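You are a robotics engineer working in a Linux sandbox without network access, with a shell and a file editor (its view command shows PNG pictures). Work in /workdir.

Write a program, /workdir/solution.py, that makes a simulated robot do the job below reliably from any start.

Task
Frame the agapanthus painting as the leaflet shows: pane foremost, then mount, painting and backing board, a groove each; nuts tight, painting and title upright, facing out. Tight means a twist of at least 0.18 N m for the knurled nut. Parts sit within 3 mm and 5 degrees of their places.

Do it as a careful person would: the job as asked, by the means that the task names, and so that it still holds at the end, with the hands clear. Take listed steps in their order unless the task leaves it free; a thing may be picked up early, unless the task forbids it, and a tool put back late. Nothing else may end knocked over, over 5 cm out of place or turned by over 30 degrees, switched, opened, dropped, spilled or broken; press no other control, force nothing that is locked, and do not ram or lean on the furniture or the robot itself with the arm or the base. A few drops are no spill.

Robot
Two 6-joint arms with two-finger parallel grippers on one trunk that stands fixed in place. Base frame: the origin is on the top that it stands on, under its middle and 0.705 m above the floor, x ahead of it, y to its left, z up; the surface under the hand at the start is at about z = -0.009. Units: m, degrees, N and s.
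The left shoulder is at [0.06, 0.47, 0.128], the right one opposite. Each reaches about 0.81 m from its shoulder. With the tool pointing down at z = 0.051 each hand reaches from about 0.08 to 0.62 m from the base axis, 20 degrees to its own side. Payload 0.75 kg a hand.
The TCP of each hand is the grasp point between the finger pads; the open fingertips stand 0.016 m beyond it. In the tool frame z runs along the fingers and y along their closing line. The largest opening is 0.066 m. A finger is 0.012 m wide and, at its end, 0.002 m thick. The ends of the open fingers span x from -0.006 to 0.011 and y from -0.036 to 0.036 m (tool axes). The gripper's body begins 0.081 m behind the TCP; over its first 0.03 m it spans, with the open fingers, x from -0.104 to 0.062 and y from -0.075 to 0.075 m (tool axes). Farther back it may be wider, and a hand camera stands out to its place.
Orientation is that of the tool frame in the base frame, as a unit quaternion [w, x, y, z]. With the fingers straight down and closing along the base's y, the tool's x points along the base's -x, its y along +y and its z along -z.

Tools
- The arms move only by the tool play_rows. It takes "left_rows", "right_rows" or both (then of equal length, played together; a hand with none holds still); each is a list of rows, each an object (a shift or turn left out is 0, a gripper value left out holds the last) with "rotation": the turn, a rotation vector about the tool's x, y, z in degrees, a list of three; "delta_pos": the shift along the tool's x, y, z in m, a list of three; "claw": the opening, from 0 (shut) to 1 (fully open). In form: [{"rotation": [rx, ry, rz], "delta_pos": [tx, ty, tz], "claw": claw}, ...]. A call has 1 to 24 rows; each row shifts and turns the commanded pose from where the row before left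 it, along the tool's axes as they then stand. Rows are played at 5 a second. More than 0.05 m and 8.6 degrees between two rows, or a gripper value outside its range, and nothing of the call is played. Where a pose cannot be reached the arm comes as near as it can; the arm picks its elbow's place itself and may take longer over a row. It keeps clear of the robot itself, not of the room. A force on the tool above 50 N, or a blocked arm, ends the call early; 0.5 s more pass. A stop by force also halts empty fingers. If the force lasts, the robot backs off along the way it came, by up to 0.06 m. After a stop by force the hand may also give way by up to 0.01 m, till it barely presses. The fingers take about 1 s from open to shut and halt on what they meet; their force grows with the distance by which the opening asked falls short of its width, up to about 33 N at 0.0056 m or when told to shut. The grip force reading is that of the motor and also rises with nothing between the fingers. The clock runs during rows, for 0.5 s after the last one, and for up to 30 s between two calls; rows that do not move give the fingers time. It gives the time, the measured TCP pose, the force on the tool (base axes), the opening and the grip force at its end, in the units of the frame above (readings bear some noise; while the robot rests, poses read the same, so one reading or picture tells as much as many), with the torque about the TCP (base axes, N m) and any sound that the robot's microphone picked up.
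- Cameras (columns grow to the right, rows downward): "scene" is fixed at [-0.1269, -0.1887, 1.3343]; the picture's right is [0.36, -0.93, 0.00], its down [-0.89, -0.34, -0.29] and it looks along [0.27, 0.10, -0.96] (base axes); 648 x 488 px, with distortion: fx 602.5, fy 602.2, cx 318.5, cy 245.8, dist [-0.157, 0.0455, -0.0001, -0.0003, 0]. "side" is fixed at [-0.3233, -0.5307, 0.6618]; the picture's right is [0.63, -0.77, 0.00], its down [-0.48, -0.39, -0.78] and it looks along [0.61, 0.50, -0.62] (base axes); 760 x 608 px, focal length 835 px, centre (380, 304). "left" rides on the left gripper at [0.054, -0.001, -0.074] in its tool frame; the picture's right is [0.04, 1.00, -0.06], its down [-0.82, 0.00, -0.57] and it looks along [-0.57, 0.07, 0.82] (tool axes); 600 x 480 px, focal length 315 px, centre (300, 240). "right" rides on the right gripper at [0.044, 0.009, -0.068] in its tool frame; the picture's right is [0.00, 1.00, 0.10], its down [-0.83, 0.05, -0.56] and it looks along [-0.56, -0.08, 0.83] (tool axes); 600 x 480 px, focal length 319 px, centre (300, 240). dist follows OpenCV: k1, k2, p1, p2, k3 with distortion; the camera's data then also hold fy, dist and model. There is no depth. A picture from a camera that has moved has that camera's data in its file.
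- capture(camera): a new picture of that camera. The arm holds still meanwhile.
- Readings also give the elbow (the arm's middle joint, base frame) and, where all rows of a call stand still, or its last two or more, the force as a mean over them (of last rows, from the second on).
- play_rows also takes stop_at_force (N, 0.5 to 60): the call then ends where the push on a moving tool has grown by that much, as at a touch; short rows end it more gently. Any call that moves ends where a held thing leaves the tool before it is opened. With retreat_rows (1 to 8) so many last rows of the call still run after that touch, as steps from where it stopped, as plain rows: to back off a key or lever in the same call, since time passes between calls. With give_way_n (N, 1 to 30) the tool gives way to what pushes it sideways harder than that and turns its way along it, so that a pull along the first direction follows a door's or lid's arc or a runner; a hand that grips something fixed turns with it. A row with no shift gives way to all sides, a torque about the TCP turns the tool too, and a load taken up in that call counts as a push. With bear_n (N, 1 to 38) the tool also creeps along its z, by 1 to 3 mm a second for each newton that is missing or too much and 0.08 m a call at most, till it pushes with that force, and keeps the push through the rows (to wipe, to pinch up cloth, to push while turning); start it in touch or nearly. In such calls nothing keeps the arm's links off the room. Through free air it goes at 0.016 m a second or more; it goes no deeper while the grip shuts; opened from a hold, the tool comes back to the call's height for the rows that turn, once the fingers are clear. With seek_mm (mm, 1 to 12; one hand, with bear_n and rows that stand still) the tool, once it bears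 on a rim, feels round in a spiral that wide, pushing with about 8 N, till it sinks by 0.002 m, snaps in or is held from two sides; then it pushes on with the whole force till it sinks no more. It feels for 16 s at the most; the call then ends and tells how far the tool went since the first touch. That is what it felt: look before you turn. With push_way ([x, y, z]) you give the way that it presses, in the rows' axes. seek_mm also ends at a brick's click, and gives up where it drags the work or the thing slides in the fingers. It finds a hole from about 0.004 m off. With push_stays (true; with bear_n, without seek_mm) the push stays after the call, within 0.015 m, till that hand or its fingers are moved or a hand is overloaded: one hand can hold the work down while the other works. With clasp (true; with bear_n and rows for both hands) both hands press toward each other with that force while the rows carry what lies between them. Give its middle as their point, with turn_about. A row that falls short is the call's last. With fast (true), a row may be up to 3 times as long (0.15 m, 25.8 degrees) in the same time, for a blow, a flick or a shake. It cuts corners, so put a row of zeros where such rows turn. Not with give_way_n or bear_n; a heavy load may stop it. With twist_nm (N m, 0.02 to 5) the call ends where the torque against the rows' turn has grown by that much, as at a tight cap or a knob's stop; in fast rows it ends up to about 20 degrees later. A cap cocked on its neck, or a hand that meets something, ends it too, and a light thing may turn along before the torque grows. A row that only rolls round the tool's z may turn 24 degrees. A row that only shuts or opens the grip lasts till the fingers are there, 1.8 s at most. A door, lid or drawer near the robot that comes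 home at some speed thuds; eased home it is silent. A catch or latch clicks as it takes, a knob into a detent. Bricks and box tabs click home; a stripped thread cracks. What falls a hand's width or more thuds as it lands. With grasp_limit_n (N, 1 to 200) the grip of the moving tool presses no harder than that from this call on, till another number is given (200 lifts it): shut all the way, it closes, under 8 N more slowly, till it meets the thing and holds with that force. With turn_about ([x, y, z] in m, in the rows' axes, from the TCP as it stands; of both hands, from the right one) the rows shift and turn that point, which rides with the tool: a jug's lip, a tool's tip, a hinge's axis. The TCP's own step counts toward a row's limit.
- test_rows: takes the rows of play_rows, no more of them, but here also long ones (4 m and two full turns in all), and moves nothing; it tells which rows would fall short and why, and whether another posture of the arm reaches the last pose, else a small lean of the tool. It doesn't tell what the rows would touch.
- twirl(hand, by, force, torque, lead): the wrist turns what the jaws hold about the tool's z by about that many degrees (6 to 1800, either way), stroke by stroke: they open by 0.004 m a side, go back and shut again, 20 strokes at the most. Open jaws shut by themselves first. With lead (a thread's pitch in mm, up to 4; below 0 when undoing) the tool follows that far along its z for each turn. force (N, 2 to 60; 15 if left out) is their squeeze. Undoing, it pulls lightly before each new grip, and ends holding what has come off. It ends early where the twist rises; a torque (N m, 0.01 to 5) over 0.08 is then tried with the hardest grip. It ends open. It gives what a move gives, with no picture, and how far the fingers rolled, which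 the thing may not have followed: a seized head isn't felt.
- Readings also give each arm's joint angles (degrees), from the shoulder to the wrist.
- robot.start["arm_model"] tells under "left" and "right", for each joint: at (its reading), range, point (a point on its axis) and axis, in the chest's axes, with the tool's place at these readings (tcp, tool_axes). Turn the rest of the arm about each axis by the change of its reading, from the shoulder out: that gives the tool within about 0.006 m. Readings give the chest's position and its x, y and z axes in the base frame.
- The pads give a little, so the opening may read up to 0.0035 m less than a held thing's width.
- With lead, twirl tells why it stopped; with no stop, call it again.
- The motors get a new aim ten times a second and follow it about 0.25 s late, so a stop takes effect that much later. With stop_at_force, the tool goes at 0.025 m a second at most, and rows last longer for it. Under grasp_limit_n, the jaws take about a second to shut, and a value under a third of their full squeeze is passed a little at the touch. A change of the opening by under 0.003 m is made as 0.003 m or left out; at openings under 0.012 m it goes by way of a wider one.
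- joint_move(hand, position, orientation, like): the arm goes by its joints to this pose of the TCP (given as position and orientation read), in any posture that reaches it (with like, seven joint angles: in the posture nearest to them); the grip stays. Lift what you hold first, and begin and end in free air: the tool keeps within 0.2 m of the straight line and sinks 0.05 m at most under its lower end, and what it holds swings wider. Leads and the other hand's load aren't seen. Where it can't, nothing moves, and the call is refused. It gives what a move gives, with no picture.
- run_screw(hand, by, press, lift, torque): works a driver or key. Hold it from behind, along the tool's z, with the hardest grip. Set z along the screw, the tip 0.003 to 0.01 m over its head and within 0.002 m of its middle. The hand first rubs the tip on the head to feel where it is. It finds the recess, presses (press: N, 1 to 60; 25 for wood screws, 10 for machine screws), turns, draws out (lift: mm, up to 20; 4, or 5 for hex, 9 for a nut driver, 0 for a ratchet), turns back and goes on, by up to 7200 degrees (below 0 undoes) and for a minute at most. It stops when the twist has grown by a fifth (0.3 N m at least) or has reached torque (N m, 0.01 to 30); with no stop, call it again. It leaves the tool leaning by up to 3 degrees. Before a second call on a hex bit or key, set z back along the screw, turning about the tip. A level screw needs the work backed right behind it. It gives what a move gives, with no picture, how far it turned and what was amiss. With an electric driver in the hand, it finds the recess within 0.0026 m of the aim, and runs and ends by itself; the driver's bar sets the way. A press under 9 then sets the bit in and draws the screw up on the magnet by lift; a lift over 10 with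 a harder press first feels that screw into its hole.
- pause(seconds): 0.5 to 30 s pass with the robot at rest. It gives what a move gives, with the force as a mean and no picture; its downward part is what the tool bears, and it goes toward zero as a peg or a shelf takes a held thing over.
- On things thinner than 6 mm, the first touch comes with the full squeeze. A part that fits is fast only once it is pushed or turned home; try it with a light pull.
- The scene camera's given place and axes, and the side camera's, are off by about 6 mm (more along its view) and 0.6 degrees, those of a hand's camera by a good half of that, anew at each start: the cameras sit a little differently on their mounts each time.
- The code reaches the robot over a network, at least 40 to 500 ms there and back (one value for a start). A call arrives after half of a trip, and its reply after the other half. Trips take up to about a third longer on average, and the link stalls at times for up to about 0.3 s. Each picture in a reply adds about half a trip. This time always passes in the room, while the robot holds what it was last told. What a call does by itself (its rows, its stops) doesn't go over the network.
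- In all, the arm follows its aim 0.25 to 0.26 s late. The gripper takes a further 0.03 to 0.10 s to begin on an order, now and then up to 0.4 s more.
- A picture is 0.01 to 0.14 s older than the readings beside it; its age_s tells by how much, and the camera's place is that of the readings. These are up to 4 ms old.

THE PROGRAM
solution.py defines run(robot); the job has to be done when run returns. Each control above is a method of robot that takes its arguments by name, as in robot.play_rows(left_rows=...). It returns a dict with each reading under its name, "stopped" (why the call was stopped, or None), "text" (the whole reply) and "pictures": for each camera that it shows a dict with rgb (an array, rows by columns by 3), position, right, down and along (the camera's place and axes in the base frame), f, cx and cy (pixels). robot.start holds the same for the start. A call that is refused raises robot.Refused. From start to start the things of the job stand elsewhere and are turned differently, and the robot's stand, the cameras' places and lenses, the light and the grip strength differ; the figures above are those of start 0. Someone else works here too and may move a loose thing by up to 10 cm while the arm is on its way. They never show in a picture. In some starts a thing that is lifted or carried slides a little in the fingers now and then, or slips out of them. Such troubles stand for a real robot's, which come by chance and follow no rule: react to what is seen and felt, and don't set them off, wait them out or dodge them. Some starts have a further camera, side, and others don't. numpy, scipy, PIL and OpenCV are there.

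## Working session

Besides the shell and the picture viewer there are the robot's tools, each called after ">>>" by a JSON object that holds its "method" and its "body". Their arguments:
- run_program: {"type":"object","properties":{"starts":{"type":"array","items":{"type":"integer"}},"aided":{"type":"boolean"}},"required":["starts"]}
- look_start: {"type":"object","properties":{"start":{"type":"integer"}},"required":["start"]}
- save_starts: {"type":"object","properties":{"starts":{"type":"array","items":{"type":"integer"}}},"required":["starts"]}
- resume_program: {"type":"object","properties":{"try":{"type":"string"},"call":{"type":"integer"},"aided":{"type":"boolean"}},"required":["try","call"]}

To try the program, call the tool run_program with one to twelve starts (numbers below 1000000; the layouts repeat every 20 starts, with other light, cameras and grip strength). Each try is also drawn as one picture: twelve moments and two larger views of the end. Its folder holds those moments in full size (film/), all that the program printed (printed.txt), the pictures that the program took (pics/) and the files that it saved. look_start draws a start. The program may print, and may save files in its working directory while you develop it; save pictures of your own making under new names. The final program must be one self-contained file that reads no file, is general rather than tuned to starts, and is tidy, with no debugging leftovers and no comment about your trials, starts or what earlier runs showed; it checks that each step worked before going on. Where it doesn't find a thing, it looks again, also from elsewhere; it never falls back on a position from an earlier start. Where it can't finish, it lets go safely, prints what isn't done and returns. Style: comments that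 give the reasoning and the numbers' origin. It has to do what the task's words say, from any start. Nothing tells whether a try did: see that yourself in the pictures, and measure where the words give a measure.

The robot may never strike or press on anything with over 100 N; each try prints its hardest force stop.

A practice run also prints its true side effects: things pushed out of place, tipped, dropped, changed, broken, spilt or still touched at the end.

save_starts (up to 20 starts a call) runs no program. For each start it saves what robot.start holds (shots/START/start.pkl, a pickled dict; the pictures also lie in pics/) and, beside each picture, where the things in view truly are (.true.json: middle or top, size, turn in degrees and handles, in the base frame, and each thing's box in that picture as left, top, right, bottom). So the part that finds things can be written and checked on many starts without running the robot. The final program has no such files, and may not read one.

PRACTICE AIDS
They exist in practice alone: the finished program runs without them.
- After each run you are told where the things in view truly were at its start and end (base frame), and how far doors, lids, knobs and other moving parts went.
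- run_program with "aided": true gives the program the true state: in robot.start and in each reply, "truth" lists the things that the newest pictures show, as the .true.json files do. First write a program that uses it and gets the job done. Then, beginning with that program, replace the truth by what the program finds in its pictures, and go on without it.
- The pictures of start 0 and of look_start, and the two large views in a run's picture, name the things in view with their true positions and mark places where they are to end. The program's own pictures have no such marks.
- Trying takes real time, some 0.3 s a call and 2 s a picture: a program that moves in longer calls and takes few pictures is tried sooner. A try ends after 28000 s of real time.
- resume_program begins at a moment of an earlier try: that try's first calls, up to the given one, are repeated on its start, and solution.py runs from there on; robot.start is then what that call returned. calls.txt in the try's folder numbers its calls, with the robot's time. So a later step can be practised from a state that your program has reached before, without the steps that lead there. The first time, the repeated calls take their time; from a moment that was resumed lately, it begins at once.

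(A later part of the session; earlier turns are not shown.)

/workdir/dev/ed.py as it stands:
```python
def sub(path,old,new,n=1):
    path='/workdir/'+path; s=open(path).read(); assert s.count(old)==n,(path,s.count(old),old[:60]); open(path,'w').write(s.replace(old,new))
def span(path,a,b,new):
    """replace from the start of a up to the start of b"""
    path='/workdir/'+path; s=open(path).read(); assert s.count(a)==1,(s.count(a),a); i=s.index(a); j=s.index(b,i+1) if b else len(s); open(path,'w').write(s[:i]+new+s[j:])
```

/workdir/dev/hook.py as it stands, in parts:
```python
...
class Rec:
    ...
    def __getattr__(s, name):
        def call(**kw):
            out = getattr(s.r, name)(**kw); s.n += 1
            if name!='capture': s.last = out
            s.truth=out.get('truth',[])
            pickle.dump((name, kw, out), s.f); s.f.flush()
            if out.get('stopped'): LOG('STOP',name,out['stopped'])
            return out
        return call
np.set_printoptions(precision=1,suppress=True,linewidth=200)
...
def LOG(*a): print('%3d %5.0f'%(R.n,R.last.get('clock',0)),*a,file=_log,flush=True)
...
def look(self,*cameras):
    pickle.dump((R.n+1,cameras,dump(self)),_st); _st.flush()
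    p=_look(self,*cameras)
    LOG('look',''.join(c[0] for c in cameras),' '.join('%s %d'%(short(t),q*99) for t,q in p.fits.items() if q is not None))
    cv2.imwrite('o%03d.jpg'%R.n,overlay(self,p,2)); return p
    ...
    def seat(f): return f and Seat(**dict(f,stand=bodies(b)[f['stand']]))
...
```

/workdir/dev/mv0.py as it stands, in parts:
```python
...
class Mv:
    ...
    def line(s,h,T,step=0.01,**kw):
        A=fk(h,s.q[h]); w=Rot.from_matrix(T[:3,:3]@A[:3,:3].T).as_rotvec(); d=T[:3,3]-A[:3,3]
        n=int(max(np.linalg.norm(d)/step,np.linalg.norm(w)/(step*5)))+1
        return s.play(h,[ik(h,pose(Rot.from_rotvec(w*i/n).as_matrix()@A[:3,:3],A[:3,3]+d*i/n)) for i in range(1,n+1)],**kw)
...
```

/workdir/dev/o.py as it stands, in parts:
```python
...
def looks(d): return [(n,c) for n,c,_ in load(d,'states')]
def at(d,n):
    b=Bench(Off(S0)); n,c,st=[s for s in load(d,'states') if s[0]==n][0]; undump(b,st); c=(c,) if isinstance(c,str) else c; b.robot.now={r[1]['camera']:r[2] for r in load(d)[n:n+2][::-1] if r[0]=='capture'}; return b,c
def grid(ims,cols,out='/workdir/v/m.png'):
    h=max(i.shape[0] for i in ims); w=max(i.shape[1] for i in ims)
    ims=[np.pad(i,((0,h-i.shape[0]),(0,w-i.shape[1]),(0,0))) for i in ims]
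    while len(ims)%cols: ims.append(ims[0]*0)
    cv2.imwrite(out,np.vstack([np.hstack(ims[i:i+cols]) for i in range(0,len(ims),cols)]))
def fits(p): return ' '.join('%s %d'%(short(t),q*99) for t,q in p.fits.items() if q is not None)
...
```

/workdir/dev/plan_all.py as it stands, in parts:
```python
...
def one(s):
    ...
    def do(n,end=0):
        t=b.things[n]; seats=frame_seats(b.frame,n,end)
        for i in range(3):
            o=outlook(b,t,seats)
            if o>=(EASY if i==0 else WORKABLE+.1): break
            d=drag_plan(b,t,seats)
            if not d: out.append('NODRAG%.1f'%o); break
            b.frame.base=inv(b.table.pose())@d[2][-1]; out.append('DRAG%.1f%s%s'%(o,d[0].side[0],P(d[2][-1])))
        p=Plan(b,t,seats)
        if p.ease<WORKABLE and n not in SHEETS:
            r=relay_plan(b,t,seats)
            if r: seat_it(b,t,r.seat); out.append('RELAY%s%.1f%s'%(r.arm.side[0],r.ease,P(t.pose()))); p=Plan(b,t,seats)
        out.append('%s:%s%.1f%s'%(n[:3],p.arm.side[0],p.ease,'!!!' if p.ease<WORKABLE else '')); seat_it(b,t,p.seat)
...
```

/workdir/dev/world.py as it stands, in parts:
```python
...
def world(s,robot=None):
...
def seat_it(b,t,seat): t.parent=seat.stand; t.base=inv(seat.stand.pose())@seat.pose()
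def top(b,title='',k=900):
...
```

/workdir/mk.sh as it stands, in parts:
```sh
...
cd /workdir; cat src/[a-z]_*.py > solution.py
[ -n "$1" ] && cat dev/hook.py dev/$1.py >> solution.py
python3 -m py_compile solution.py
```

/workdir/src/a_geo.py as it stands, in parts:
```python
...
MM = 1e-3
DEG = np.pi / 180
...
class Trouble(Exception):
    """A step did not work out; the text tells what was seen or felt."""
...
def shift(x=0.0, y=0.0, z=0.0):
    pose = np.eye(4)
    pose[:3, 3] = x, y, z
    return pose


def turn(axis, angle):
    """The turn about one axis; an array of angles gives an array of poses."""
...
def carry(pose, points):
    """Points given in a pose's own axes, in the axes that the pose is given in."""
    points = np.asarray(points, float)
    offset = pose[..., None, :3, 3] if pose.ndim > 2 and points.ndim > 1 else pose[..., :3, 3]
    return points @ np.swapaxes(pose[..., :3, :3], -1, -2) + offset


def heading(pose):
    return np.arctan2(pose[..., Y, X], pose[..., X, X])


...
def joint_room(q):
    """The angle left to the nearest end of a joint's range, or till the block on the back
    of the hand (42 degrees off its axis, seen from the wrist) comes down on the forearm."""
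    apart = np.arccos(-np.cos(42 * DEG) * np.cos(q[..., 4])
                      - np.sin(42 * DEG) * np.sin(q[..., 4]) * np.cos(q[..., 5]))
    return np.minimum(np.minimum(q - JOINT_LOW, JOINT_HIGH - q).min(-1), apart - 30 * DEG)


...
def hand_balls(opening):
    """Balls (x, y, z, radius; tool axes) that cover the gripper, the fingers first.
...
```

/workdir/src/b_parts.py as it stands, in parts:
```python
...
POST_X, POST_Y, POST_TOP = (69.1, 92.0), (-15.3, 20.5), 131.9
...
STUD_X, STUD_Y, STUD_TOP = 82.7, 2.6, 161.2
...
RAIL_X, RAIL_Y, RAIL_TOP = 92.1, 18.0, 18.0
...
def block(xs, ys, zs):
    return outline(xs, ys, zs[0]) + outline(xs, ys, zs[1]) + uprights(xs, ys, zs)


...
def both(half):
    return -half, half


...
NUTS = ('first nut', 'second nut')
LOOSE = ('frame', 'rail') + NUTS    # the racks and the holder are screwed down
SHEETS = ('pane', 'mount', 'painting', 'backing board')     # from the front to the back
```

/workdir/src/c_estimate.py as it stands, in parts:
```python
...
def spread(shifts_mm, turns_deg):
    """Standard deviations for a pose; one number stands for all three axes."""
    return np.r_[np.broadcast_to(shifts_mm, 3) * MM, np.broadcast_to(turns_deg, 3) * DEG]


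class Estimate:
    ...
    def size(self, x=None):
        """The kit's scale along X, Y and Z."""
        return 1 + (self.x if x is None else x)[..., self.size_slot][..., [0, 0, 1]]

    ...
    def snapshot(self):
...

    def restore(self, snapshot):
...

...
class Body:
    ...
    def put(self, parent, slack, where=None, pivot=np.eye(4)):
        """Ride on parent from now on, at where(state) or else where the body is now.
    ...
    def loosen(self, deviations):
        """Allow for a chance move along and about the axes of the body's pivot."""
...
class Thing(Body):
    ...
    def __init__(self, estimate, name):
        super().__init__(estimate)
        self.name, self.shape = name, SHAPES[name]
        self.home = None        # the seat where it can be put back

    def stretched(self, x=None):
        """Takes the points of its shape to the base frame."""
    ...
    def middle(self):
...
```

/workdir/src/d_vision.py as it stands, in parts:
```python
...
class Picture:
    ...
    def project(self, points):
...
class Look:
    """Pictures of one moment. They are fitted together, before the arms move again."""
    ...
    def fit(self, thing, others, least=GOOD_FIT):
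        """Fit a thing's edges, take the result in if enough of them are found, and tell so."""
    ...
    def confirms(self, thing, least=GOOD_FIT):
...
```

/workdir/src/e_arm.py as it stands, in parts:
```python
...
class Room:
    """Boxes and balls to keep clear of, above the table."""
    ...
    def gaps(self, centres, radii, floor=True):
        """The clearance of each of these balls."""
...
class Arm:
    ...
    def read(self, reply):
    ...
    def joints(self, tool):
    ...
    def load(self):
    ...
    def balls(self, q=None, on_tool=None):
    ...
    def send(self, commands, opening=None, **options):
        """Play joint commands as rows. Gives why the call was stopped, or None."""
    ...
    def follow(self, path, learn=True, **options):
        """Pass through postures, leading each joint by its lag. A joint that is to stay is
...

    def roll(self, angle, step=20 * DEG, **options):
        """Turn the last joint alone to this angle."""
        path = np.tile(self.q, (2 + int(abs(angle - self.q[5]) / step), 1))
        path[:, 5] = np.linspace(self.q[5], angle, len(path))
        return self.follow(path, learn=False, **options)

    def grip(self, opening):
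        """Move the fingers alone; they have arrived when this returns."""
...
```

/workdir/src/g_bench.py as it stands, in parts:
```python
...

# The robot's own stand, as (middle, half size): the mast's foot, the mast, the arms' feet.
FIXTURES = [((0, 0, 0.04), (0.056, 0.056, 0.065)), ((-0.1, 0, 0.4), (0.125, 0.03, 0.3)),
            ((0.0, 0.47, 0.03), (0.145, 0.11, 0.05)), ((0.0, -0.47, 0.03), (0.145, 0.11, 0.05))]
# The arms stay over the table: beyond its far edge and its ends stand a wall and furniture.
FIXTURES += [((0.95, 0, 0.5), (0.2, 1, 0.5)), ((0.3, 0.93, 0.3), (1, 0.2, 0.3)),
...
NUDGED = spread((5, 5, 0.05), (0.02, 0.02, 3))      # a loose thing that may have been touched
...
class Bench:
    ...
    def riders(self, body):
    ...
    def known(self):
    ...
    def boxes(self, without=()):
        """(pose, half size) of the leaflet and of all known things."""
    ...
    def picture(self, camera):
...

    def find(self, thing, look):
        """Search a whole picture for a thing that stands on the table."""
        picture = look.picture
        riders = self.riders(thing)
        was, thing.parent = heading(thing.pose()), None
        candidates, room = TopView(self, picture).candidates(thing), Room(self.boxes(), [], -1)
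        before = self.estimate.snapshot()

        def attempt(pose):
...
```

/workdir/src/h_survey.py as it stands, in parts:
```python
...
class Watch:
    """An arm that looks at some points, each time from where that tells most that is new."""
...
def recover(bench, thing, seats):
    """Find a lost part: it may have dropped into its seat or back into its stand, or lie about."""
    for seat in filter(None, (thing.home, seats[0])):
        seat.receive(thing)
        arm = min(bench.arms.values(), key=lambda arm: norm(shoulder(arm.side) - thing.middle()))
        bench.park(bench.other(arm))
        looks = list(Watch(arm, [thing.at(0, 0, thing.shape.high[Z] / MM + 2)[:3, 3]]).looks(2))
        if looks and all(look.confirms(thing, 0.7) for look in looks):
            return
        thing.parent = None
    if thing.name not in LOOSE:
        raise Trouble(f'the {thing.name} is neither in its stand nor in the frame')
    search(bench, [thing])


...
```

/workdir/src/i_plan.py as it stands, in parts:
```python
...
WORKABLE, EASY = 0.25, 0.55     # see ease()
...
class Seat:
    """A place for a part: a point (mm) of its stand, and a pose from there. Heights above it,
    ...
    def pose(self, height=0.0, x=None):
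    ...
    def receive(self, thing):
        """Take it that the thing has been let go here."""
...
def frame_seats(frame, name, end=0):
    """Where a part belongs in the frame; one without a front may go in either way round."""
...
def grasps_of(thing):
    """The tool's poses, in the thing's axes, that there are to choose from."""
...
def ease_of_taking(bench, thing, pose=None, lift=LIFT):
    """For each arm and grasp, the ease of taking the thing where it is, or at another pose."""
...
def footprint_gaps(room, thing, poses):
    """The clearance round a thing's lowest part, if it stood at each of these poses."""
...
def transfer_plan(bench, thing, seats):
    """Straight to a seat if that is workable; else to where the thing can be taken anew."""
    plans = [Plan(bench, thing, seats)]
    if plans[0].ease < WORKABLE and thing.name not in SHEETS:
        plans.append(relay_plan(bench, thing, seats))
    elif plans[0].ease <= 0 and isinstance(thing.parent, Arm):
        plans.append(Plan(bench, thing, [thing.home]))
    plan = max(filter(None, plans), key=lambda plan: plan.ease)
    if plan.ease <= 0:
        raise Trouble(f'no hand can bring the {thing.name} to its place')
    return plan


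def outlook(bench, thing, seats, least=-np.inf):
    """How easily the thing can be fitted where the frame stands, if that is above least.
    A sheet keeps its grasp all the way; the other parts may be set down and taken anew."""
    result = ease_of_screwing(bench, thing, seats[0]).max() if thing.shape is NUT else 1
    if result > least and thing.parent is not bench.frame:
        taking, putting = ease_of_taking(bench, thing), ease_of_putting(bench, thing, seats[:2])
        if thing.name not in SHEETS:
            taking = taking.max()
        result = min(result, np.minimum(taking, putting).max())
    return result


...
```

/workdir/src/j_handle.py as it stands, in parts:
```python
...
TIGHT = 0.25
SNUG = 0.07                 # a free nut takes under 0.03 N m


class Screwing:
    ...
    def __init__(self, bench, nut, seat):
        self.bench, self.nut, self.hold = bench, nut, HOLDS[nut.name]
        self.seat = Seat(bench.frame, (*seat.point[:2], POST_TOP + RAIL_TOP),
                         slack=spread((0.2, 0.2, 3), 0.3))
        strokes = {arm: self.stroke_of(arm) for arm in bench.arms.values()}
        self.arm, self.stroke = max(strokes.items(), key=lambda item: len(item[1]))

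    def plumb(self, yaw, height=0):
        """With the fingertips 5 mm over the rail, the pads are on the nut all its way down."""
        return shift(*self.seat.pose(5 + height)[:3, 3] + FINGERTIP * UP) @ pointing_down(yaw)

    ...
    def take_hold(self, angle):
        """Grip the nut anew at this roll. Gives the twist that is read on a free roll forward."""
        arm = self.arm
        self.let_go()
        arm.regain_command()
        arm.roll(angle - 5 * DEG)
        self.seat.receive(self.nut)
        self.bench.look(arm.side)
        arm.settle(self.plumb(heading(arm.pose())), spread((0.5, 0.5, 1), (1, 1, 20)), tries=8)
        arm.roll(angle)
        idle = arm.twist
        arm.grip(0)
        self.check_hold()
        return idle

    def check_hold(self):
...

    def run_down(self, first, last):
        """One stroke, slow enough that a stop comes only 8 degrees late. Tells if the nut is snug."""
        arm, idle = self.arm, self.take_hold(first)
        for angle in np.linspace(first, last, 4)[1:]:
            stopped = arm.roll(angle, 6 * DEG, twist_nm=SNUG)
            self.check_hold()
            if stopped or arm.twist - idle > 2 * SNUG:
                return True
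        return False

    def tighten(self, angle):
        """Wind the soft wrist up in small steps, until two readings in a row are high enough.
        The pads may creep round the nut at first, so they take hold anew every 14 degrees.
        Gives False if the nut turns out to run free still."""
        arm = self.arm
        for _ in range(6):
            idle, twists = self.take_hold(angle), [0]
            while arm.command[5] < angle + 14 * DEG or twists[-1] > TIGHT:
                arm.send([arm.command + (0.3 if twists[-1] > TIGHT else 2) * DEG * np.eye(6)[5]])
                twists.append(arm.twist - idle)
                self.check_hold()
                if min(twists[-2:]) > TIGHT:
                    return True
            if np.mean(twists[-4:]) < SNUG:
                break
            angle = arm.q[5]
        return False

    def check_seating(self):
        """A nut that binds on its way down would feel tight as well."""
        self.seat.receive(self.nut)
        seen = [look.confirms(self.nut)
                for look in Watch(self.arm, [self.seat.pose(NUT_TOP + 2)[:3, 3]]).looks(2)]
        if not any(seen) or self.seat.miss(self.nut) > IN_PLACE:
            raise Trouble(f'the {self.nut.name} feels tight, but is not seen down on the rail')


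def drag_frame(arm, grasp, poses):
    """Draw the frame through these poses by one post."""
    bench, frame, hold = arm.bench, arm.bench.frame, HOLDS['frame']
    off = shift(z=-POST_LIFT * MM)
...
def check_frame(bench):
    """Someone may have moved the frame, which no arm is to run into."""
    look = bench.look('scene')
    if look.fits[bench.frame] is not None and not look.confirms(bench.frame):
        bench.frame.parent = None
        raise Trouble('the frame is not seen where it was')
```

View /workdir/v/m.png

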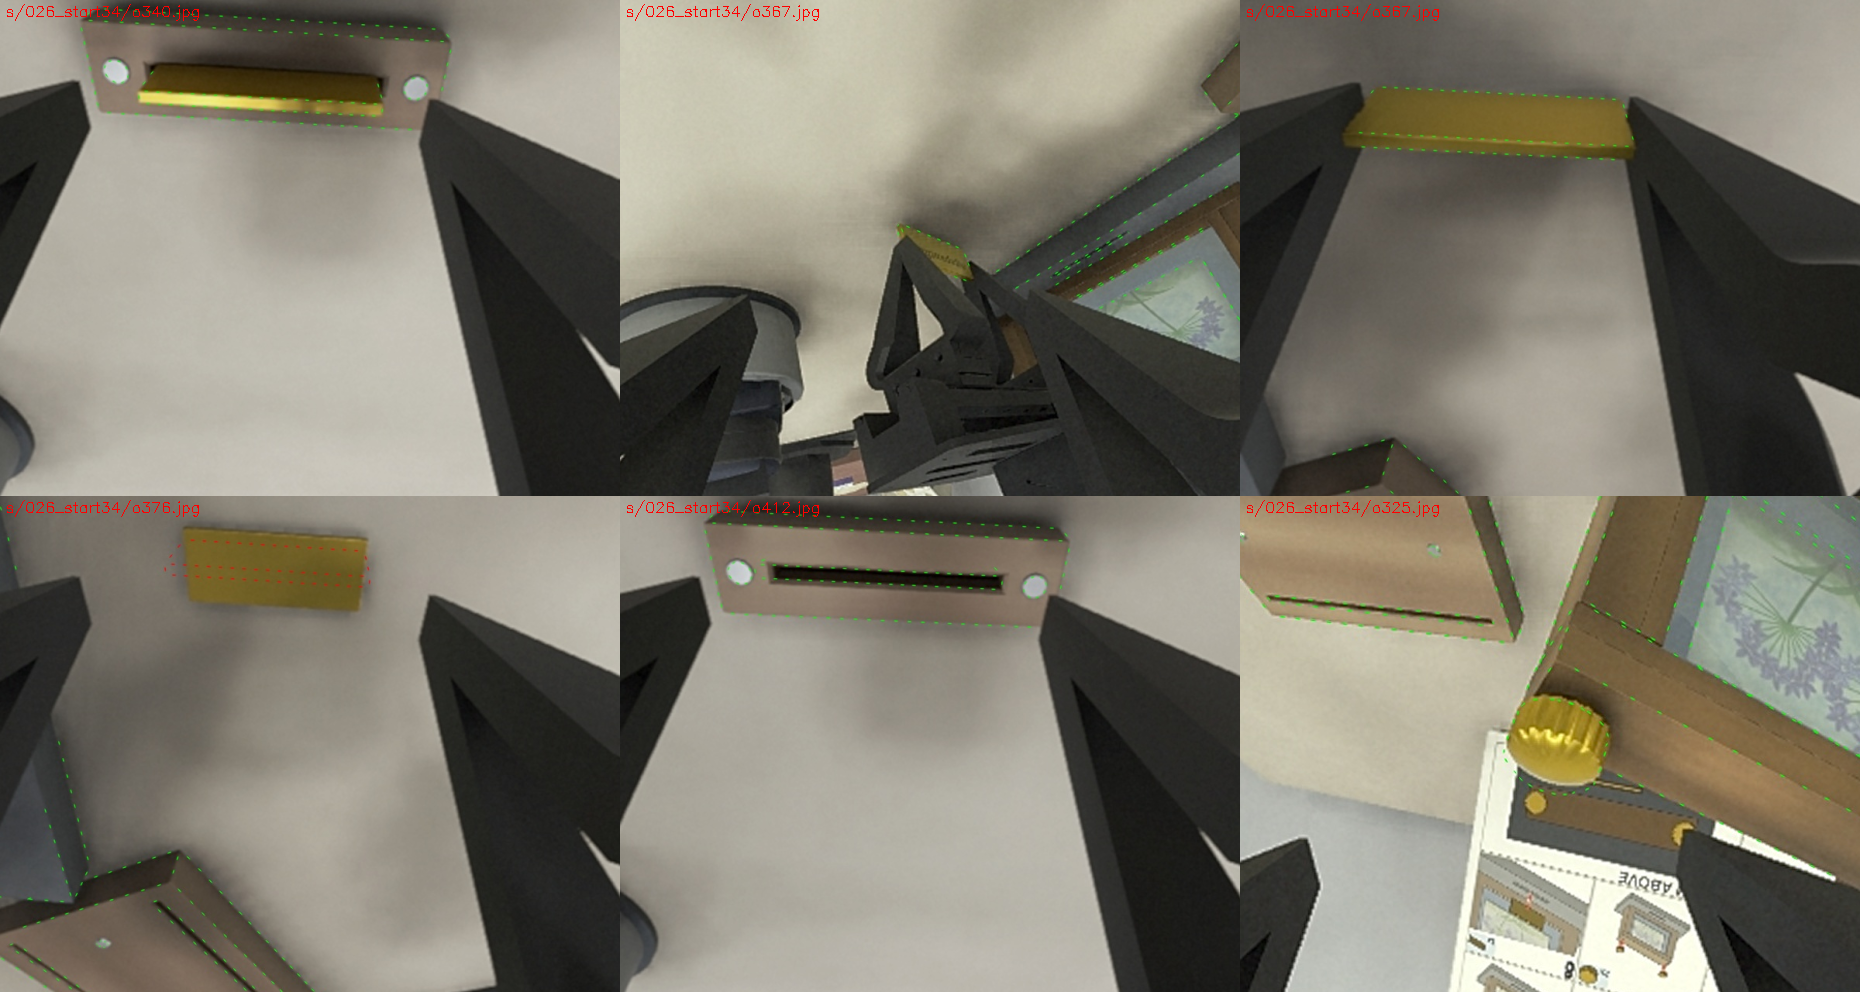

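```bash
cd /workdir && cat > /tmp/e.py <<'EOF'
exec(open('/workdir/dev/ed.py').read())
sub('src/i_plan.py',"if plans[0].ease < WORKABLE and thing.name not in SHEETS:","if plans[0].ease < WORKABLE and thing.name in LOOSE:")
sub('src/i_plan.py',"    A sheet keeps its grasp all the way; the other parts may be set down and taken anew.","    A plate keeps its grasp all the way; the other parts may be set down and taken anew.")
sub('src/i_plan.py',"        if thing.name not in SHEETS:\n            taking","        if thing.name in LOOSE:\n            taking")
sub('dev/plan_all.py',"n not in SHEETS","n in LOOSE")
EOF
python3 /tmp/e.py; OMP_NUM_THREADS=1 timeout 550 python3 dev/plan_all.py 2 3 4 6 8 13 15 17 18 19 | sed 's/pan.*rai:.... //'
cat > /tmp/a.py <<'EOF'
exec(open('/workdir/dev/o.py').read())
rng=np.random.default_rng(0)
for d,n in [('026*',166),('026*',328),('026*',5)]:
    b,c=at(d,n); b.frame.parent=b.table; s=b.estimate.snapshot(); base=b.frame.base; pic=b.picture('scene'); out=[]
    for k in range(12):
        b.estimate.restore(s); a=rng.uniform(0,6.3); r=0 if k==0 else .1*rng.uniform(.3,1)
        b.frame.base=shift(r*np.cos(a),r*np.sin(a))@base@turn(Z,(n!=166)*rng.normal()*.2)
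        b.frame.loosen(spread((50,50,0),(0,0,15))); L=Look(b.estimate,[pic]); L.fit(b.frame,b.known(),.0); f=L.fits[b.frame]
        b.frame.loosen(NUDGED*2); L.fit(b.frame,b.known(),.0)
        P=b.frame.pose(); out.append('%.2f>%.2f(%.0f %.0f %.0f)'%(f or 0,L.fits[b.frame] or 0,P[0,3]/MM,P[1,3]/MM,heading(P)/DEG))
    print(*out)
EOF
OMP_NUM_THREADS=1 python3 /tmp/a.py
```

```text
 2 (404 57 -72) DRAG-1.4l(360 52 -88) fir:r1.0 sec:l1.0 tit:r0.8 7s
 3 (285 52 -122) fir:l1.0 sec:r1.0 DRAG-0.1l(297 44 -110) tit:r0.8 3s
 4 (452 135 -78) fir:l1.0 sec:r1.0 tit:r0.8 19s
 6 (189 148 -180) fir:l1.0 sec:r1.0 DRAG-0.2l(188 60 80) tit:r0.8 23s
 8 (311 -55 110) fir:r1.0 sec:r1.0 DRAG-0.3r(288 -63 138) NODRAG-0.0 tit:r-0.1!!! 28s
13 (389 49 63) fir:l1.0 sec:r1.0 DRAG-1.4l(361 39 44) tit:r0.3 3s
15 (389 117 -112) fir:l1.0 sec:l1.0 DRAG-0.2l(381 102 -85) tit:r0.6 20s
17 (172 185 -106) fir:l1.0 sec:l1.0 DRAG-0.2l(242 165 -61) tit:r0.5 35s
18 (423 111 -107) DRAG-1.2l(422 107 -124) fir:l1.0 sec:l1.0 DRAG-1.9l(417 72 -88) tit:r0.7 6s
19 (411 86 -121) DRAG-1.3l(394 97 -124) fir:l1.0 sec:l1.0 DRAG-2.5l(393 95 -88) tit:r0.7 9s
0.87>0.88(248 81 -115) 0.39>0.41(494 -25 -90) 0.38>0.39(494 -27 -90) 0.85>0.89(248 81 -115) 0.42>0.41(493 -27 -90) 0.85>0.89(248 81 -115) 0.83>0.89(248 81 -115) 0.38>0.41(493 -28 -90) 0.84>0.88(248 81 -115) 0.40>0.41(494 -27 -90) 0.83>0.89(248 81 -115) 0.40>0.38(493 161 -89)
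0.88>0.89(254 80 -119) 0.88>0.89(254 80 -119) 0.91>0.90(254 80 -119) 0.89>0.88(254 80 -119) 0.86>0.91(253 80 -119) 0.90>0.88(253 80 -119) 0.90>0.90(254 80 -119) 0.90>0.88(254 80 -119) 0.88>0.88(254 80 -119) 0.88>0.88(254 80 -119) 0.91>0.90(253 80 -119) 0.84>0.90(253 80 -119)
0.90>0.90(279 75 -88) 0.87>0.90(279 75 -88) 0.88>0.89(279 75 -88) 0.89>0.90(279 75 -89) 0.88>0.90(279 75 -88) 0.88>0.90(279 75 -88) 0.84>0.90(279 75 -88) 0.89>0.88(279 75 -89) 0.91>0.89(279 75 -88) 0.88>0.89(279 75 -88) 0.88>0.90(279 75 -89) 0.89>0.89(279 75 -89)
```

```bash
cd /workdir && cat > /tmp/a.py <<'EOF'
exec(open('/workdir/dev/world.py').read())
def one(s):
    b=world(s); fr=b.frame; t=b.things['title']
    for n in SHEETS+('rail',): seat_it(b,b.things[n],frame_seats(fr,n)[0])
    for n,e in zip(NUTS,(1,-1)): seat_it(b,b.things[n],Seat(fr,(e*STUD_X,STUD_Y,POST_TOP+RAIL_TOP)))
    k=900; im=top(b,str(s),k); px=lambda p:(int((.55-p[1])*k),int((.68-p[0])*k))
    room=b.room(without=[fr]+b.riders(fr)); seats=frame_seats(fr,'title')
    for x in np.arange(.12,.46,.04):
      for y in np.arange(-.16,.25,.04):
        for yaw in range(0,360,15):
            fr.base=shift(x,y)@turn(Z,yaw*DEG)
            if footprint_gaps(room,fr,fr.pose())<.005: continue
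            o=outlook(b,t,seats); d=-fr.base[:2,Y]
            cv2.line(im,px(np.array((x,y))+.006*d),px(np.array((x,y))+.017*d),(0,160,0) if o>.5 else (0,200,255) if o>.25 else (0,0,255),2 if o>.25 else 1)
    return im[120:,200:800]
import multiprocessing as mp
grid(mp.Pool(2).map(one,[8,6,13,17]),2)
EOF
OMP_NUM_THREADS=1 python3 /tmp/a.py
```

```text
(no output)
```

View /workdir/v/m.png

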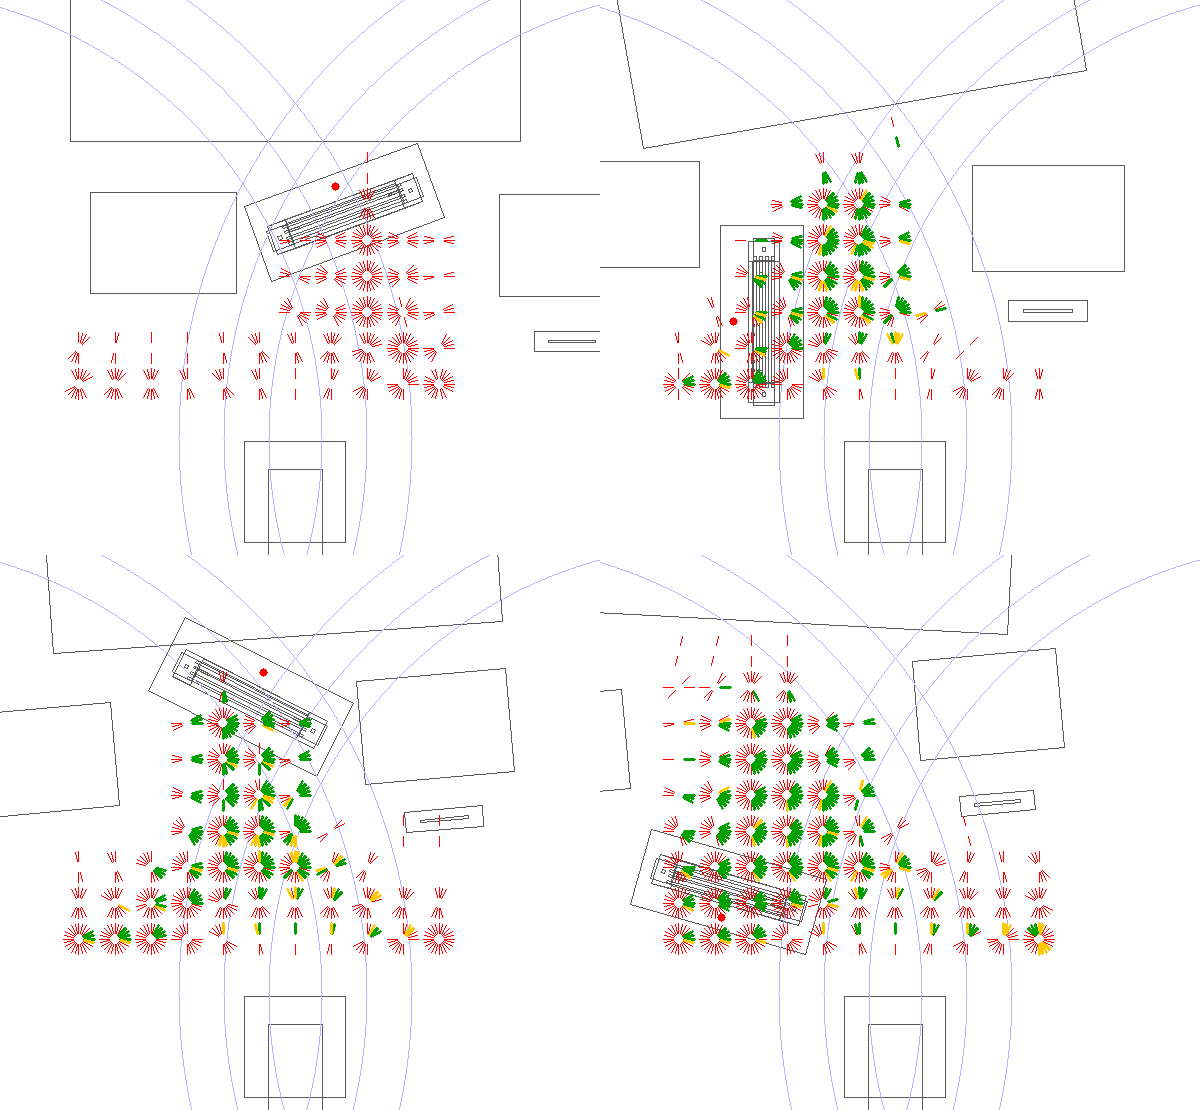

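```bash
cd /workdir && cat > /tmp/a.py <<'EOF'
exec(open('/workdir/dev/world.py').read())
for s in range(20):
    b=world(s); t=b.things['title']; fr=b.frame
    for n in SHEETS+('rail',): seat_it(b,b.things[n],frame_seats(fr,n)[0])
    for n,e in zip(NUTS,(1,-1)): seat_it(b,b.things[n],Seat(fr,(e*STUD_X,STUD_Y,POST_TOP+RAIL_TOP)))
    G=grasps_of(t); seat=frame_seats(fr,'title')[0]; B=hand_balls(.066)
    own=Room(b.boxes([t for t in b.known() if t is not fr and t.parent is not fr])[1:],[],-1)
    g=np.minimum(*[own.gaps(carry(seat.pose(h)@G,B[:,:3]),B[:,3]) for h in (0,35)]); o=np.minimum(g[:,:16].min(1)/.004,g[:,16:].min(1)/.02)
    tk=ease_of_taking(b,t)[1]; k=np.minimum(o,tk).argmax(); print(s,np.round(t.middle()/MM),'%.2f %.2f'%(o[k],tk[k]),round(np.arcsin(G[k,Z,X])/DEG),b.estimate.size()[1:])
    if s==8:
        a=b.arms['right']; room=b.room(without=[t])
        for k in range(len(G)):
            if o[k]>-.2:
                q=a.joints(t.pose()@G[k]); gp=room.gaps(*a.balls(q,B)); print('   ',round(np.arcsin(G[k,Z,X])/DEG),'own %.2f@%d take %.2f'%(o[k],g[k].argmin(),tk[k]),np.round(q/DEG),'room %.0f gap %.0f@%d'%(joint_room(q)/DEG,gp[16:].min()/MM,16+gp[16:].argmin()))
EOF
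OMP_NUM_THREADS=1 python3 /tmp/a.py; python3 - <<'EOF'
import pickle
s=pickle.load(open('/workdir/shots/0/start.pkl','rb'))
m=s['arm_model']['right']; print([j['range'] for j in (m['joints'] if 'joints' in m else m)])
EOF
```

```text
0 [ 194. -234.    7.] 0.86 0.91 39 [0.94 1.  ]
1 [ 247. -212.   14.] 1.01 1.00 42 [0.98 1.11]
2 [ 267. -172.    8.] 0.79 0.84 39 [0.98 0.96]
3 [ 144. -164.   13.] 0.85 0.90 39 [0.97 1.  ]
4 [ 298. -105.   14.] 0.81 0.86 39 [1.04 0.97]
5 [ 167. -183.    7.] 0.70 0.74 39 [0.97 0.91]
6 [ 201. -170.   10.] 0.79 0.84 39 [0.97 0.96]
7 [ 232. -176.    6.] 0.67 0.72 -36 [0.97 0.87]
8 [ 167. -308.   13.] -0.16 -0.35 -24 [0.93 0.95]
    30 own 0.05@29 take -0.35 [ 91. -16. 157. -42.  48. -58.] room 8 gap -7@20
    33 own 0.32@1 take -0.38 [ 94. -15. 158. -45.  50. -52.] room 7 gap -8@28
    36 own 0.60@1 take -0.53 [ 98. -13. 158. -48.  52. -46.] room 7 gap -11@28
    39 own 0.77@1 take -0.69 [101. -11. 158. -50.  54. -41.] room 7 gap -14@28
    42 own 0.75@1 take -0.86 [103.  -8. 158. -52.  56. -36.] room 7 gap -17@28
    45 own 0.72@1 take -1.04 [106.  -6. 158. -54.  58. -32.] room 7 gap -21@28
    48 own 0.70@1 take -1.24 [109.  -3. 158. -55.  59. -27.] room 7 gap -25@28
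    51 own 0.67@1 take -1.40 [111.   0. 158. -56.  61. -23.] room 7 gap -28@28
    54 own 0.64@1 take -1.40 [113.   3. 157. -57.  63. -20.] room 8 gap -28@28
    57 own 0.61@1 take -1.40 [115.   7. 157. -57.  65. -16.] room 8 gap -28@28
    60 own 0.57@1 take -1.40 [116.  10. 156. -58.  67. -13.] room 9 gap -28@28
    -60 own 0.57@3 take -1.40 [116.   8. 157. -58.  67. 165.] room 6 gap -28@24
    -57 own 0.61@3 take -1.40 [114.   5. 157. -57.  65. 162.] room 8 gap -28@24
    -54 own 0.64@3 take -1.40 [112.   2. 158. -57.  64. 159.] room 7 gap -28@24
    -51 own 0.67@3 take -1.24 [110.  -1. 158. -56.  62. 155.] room 7 gap -25@24
    -48 own 0.70@3 take -1.05 [108.  -4. 158. -55.  60. 151.] room 7 gap -21@24
    -45 own 0.72@3 take -0.87 [105.  -7. 158. -54.  58. 147.] room 7 gap -17@24
    -42 own 0.70@3 take -0.69 [102.  -9. 158. -52.  56. 142.] room 7 gap -14@24
    -39 own 0.46@3 take -0.53 [ 99. -12. 158. -50.  54. 137.] room 7 gap -11@24
    -36 own 0.25@3 take -0.38 [ 96. -14. 158. -48.  52. 132.] room 7 gap -8@24
    -33 own 0.08@31 take -0.35 [ 93. -16. 157. -45.  50. 126.] room 8 gap -7@23
    -30 own -0.03@31 take -0.35 [ 89. -17. 157. -42.  48. 120.] room 8 gap -7@23
    -27 own -0.09@31 take -0.35 [ 86. -18. 157. -39.  47. 114.] room 8 gap -7@23
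    -24 own -0.16@31 take -0.35 [ 82. -19. 156. -35.  45. 108.] room 9 gap -7@23
9 [ 257. -210.   12.] 0.90 0.95 39 [1.   1.03]
10 [ 206. -225.   15.] 0.98 1.00 42 [0.97 1.09]
11 [ 265. -205.   15.] 0.96 1.00 39 [1.   1.07]
12 [ 148. -175.    7.] 0.71 0.75 39 [0.95 0.91]
13 [ 253. -166.   15.] 0.74 0.79 39 [0.95 0.93]
14 [ 181. -157.   11.] 0.68 0.72 -39 [0.93 0.89]
15 [ 155. -115.    7.] 0.65 0.60 36 [1.   0.96]
16 [ 179. -165.    6.] 0.73 0.78 39 [0.99 0.92]
17 [ 271. -114.    5.] 0.69 0.73 39 [0.92 0.9 ]
18 [ 255. -167.    6.] 0.74 0.79 39 [0.98 0.93]
19 [ 271. -159.   12.] 0.81 0.86 39 [1.03 0.97]Traceback (most recent call last):
  File "<stdin>", line 3, in <module>
TypeError: string indices must be integers, not 'str'
```

```bash
cd /workdir && cat > /tmp/a.py <<'EOF'
exec(open('/workdir/dev/o.py').read())
out=[]
BX=[((0.0,0.47,0.0),(0.165,0.11,0.012)),((-0.01,0.47,0.04),(0.135,0.065,0.045))]
for d in ('026*','016_start34','016_start29','016_start2[0-8]'):
  try: ls=looks(d)
  except Exception: continue
  for n,c in ls:
    b,c=at(d,n)
    for cam in c:
        if cam=='scene': continue
        for sg in (1,-1):
            p=carry(inv(b.cameras[cam].pose()),[.08,.44*sg,.03])
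            if p[2]>.1 and abs(p[0]/p[2])<.75 and -.65<p[1]/p[2]<.0: out.append((p[2],d,n,cam,sg))
out.sort(); print(len(out)); ims=[]
for _,d,n,cam,sg in out[::max(1,len(out)//6)][:6]:
    b,c=at(d,n); p=b.picture(cam); im=(255*(p.rgb[:,:,::-1]/255)**.6).astype('u1').copy()
    for m,h in BX:
        for e in block(*[(a-w,a+w) for a,w in zip(np.array(m)*[1,sg,1],h)]):
            u=p.project(carry(inv(p.camera.pose()),np.array(e))).astype(int); cv2.line(im,tuple(u[0].tolist()),tuple(u[1].tolist()),(0,255,0),1)
    ims.append(im)
grid(ims,3)
EOF
OMP_NUM_THREADS=1 python3 /tmp/a.py
```

```text
10
```

View /workdir/v/m.png

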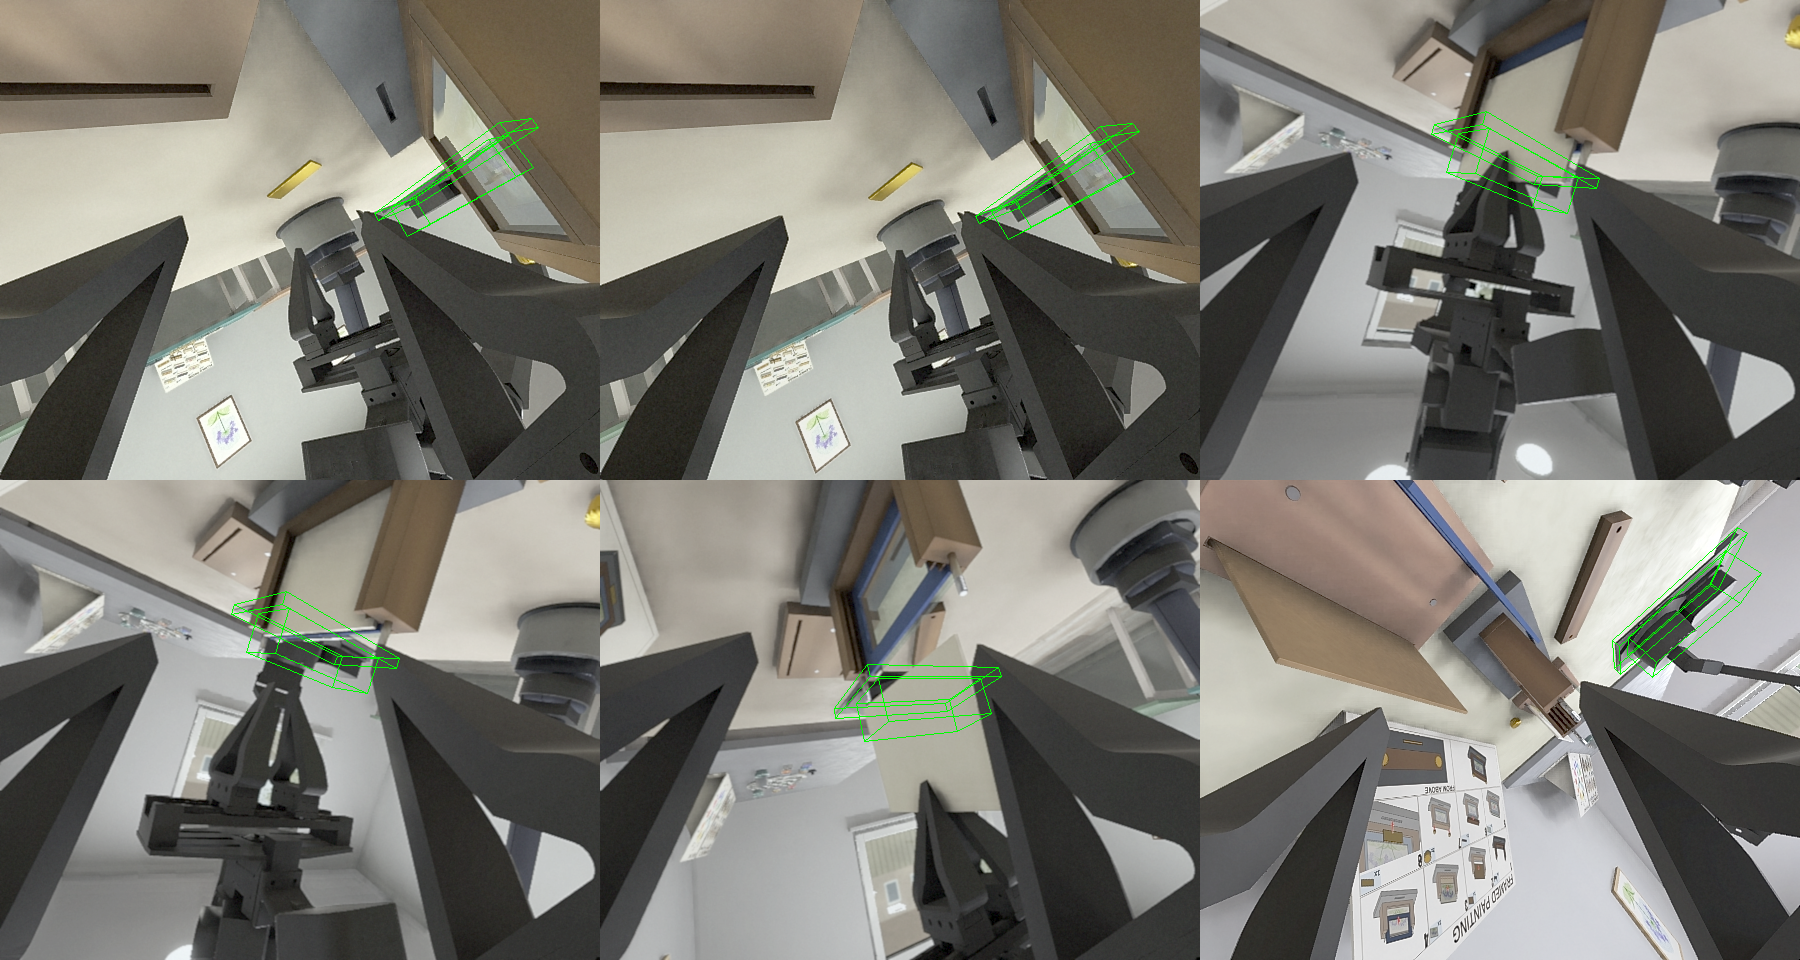

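```bash
cd /workdir && cat > /tmp/e.py <<'EOF'
exec(open('/workdir/dev/ed.py').read())
span('src/g_bench.py',"# The robot's own stand","# The arms stay over",'''# The robot's own stand, as (middle, half size): the mast's foot, the mast, and under each arm
# a plate and a turret.
FIXTURES = [((0, 0, 0.04), (0.056, 0.056, 0.065)), ((-0.1, 0, 0.4), (0.125, 0.03, 0.3))]
FIXTURES += [((0, y, 0), (0.16, 0.11, 0.012)) for y in both(0.47)]
FIXTURES += [((-0.01, y, 0.06), (0.13, 0.055, 0.08)) for y in both(0.47)]
''')
sub('src/g_bench.py','''    def find(self, thing, look):''','''    def find_near(self, thing, look):
        """Search for a large thing within some 10 cm of where it was."""
        before, base = self.estimate.snapshot(), thing.base
        for angle in (0, 20 * DEG, -20 * DEG):
            thing.base = base @ turn(Z, angle)
            thing.loosen(spread((45, 45, 0), (0, 0, 10)))
            if look.fit(thing, self.known(), 0.7):
                thing.put(self.table, NUDGED)
                return True
            self.estimate.restore(before)
        thing.base = base
        return False

    def find(self, thing, look):''')
sub('src/j_handle.py','''        bench.frame.parent = None
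        raise Trouble('the frame is not seen where it was')''','''        if not bench.find_near(bench.frame, look):
            bench.frame.parent = None
        raise Trouble('the frame is not seen where it was')''')
sub('src/c_estimate.py',"can be put back\n","can be put back\n        self.turned = 0.0       # how far it has been screwed on\n")
sub('src/j_handle.py','''SNUG = 0.07                 # a free nut takes under 0.03 N m
''','''SNUG = 0.09                 # a nut that runs free shows no twist at all
FREE_RUN = 4.5 * 360 * DEG  # 5.9 mm of stud lie between the thread's start and the rail
''')
span('src/j_handle.py','    def run_down(','    def check_seating','''    def run_down(self, first, last):
        """One stroke; tells whether the nut has come snug. The frame would turn before the
        robot's own stop on twist acts, so the last turn is made in steps, feeling after each."""
        arm, nut = self.arm, self.nut
        self.take_hold(first)
        while arm.q[5] < last - 3 * DEG:
            step = min(max(FREE_RUN - nut.turned, 12 * DEG), 100 * DEG, last - arm.q[5])
            self.turn(step)
            if self.twist() > SNUG:
                return True
            self.idle_twists.append(arm.twist)
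        return False

    def turn(self, angle):
        arm = self.arm
        if angle > 2 * DEG:
            stopped = arm.roll(arm.q[5] + angle)
        else:       # from the last command, so that the wrist stays wound up
            stopped = arm.send([arm.command + angle * np.eye(6)[5]])
        self.nut.turned += angle
        self.check_hold()
        if stopped:
            raise Trouble(f'the turn of the {self.nut.name} was stopped: {stopped}')

    def twist(self):
        return self.arm.twist - np.median(self.idle_twists)

    def tighten(self, angle):
        """Wind the soft wrist up in small steps, until two readings in a row are high enough.
        The pads may creep round the nut at first, so they take hold anew every 14 degrees.
        Gives False if the nut turns out to run free still."""
        arm = self.arm
        for _ in range(6):
            self.take_hold(angle)
            twists = [0]
            while arm.command[5] < angle + 14 * DEG or twists[-1] > TIGHT:
                self.turn(np.interp(twists[-1], (SNUG, TIGHT + SNUG), (2, 0.3)) * DEG)
                twists.append(self.twist())
                if min(twists[-2:]) > TIGHT:
                    return True
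            if np.mean(twists[-4:]) < SNUG / 2:
                break
            angle = arm.q[5]
        return False

''')
sub('src/j_handle.py',''' Gives the twist that is read on a free roll forward."""''','"""')
sub('src/j_handle.py','''        idle = arm.twist
        arm.grip(0)
        self.check_hold()
        return idle
''','''        self.idle_twists.append(arm.twist)
        arm.grip(0)
        self.check_hold()
''')
sub('src/j_handle.py','''        self.seat.receive(self.nut)
        self.bench.look(arm.side)
''','''        self.seat.receive(self.nut)
        if not self.bench.look(arm.side).confirms(self.bench.frame):
            raise Trouble('the frame is not seen where it was')
''')
sub('src/j_handle.py','''key=lambda item: len(item[1]))
''','''key=lambda item: len(item[1]))
        self.idle_twists = []       # read on free turns forward: the wrist's own friction
''')
sub('src/j_handle.py','fingertips 5 mm over','fingertips 4 mm over')
sub('src/j_handle.py','self.seat.pose(5 + height)','self.seat.pose(4 + height)')
sub('src/j_handle.py',"        self.seat.receive(self.nut)\n        seen =","        self.nut.put(self.bench.frame, self.seat.slack / 2, lambda x: self.seat.pose(0, x))\n        seen =")
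sub('src/e_arm.py','def roll(self, angle, step=20 * DEG, **options):','def roll(self, angle):')
sub('src/e_arm.py','/ step), 1))','/ (20 * DEG)), 1))')
sub('src/e_arm.py','return self.follow(path, learn=False, **options)','return self.follow(path[1:], learn=False)')
sub('src/h_survey.py','''        looks = list(Watch(arm, [thing.at(0, 0, thing.shape.high[Z] / MM + 2)[:3, 3]]).looks(2))
        if looks and all(look.confirms(thing, 0.7) for look in looks):''','''        top, face = thing.at(0, 0, thing.shape.high[Z] / MM + 2)[:3, 3], thing.pose()[:3, Y]
        looks = list(Watch(arm, [top], face=face).looks(2))
        if looks and all(look.confirms(thing, 0.75) for look in looks):''')
sub('dev/hook.py',"            return out\n","            if 'ound' in out.get('text','').replace('round','').replace('found',''): LOG('SOUND',[l for l in out['text'].split('\\n') if 'ound' in l])\n            return out\n")
EOF
python3 /tmp/e.py; OMP_NUM_THREADS=1 timeout 550 python3 dev/plan_all.py 8 13; python3 - <<'EOF'
import pickle,glob
f=open('/workdir/runs/026_start34/rec.pkl','rb'); ks=set()
while True:
    try: n,kw,o=pickle.load(f)
    except Exception: break
    for l in o.get('text','').split('\n'): ks.add(l.split(':')[0][:60])
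print(ks)
EOF
./mk.sh t_all
```

```text
 8 (311 -55 110) pan:r1.0 mou:r1.0 pai:l0.7 bac:r0.7 rai:r0.9 fir:r1.0 sec:r1.0 DRAG-0.1r(211 -91 101) tit:r0.6 14s
13 (389 49 63) pan:l1.0 mou:r1.0 pai:l0.7 bac:r0.7 rai:l0.9 fir:l1.0 sec:r1.0 DRAG-1.4l(361 39 44) tit:r0.3 3s
{'stopped in row 14 (left hand)', 'right_ft_force', 'left_gripper_width', 'left_moment', 'left_orientation', 'left_mean force', 'taken', 'right_moment', 'right_gripper_width', 'left_grip_force', "right joints allow a turn about the tool's z of", "left joints allow a turn about the tool's z of", 'right_orientation', 'right_position', 'left_joint angles', 'clock', 'left_position', 'left_elbow', 'right_elbow', 'chest position', 'right_grip_force', 'chest axes', 'right_joint angles', 'left_ft_force', 'right_mean force'}
```

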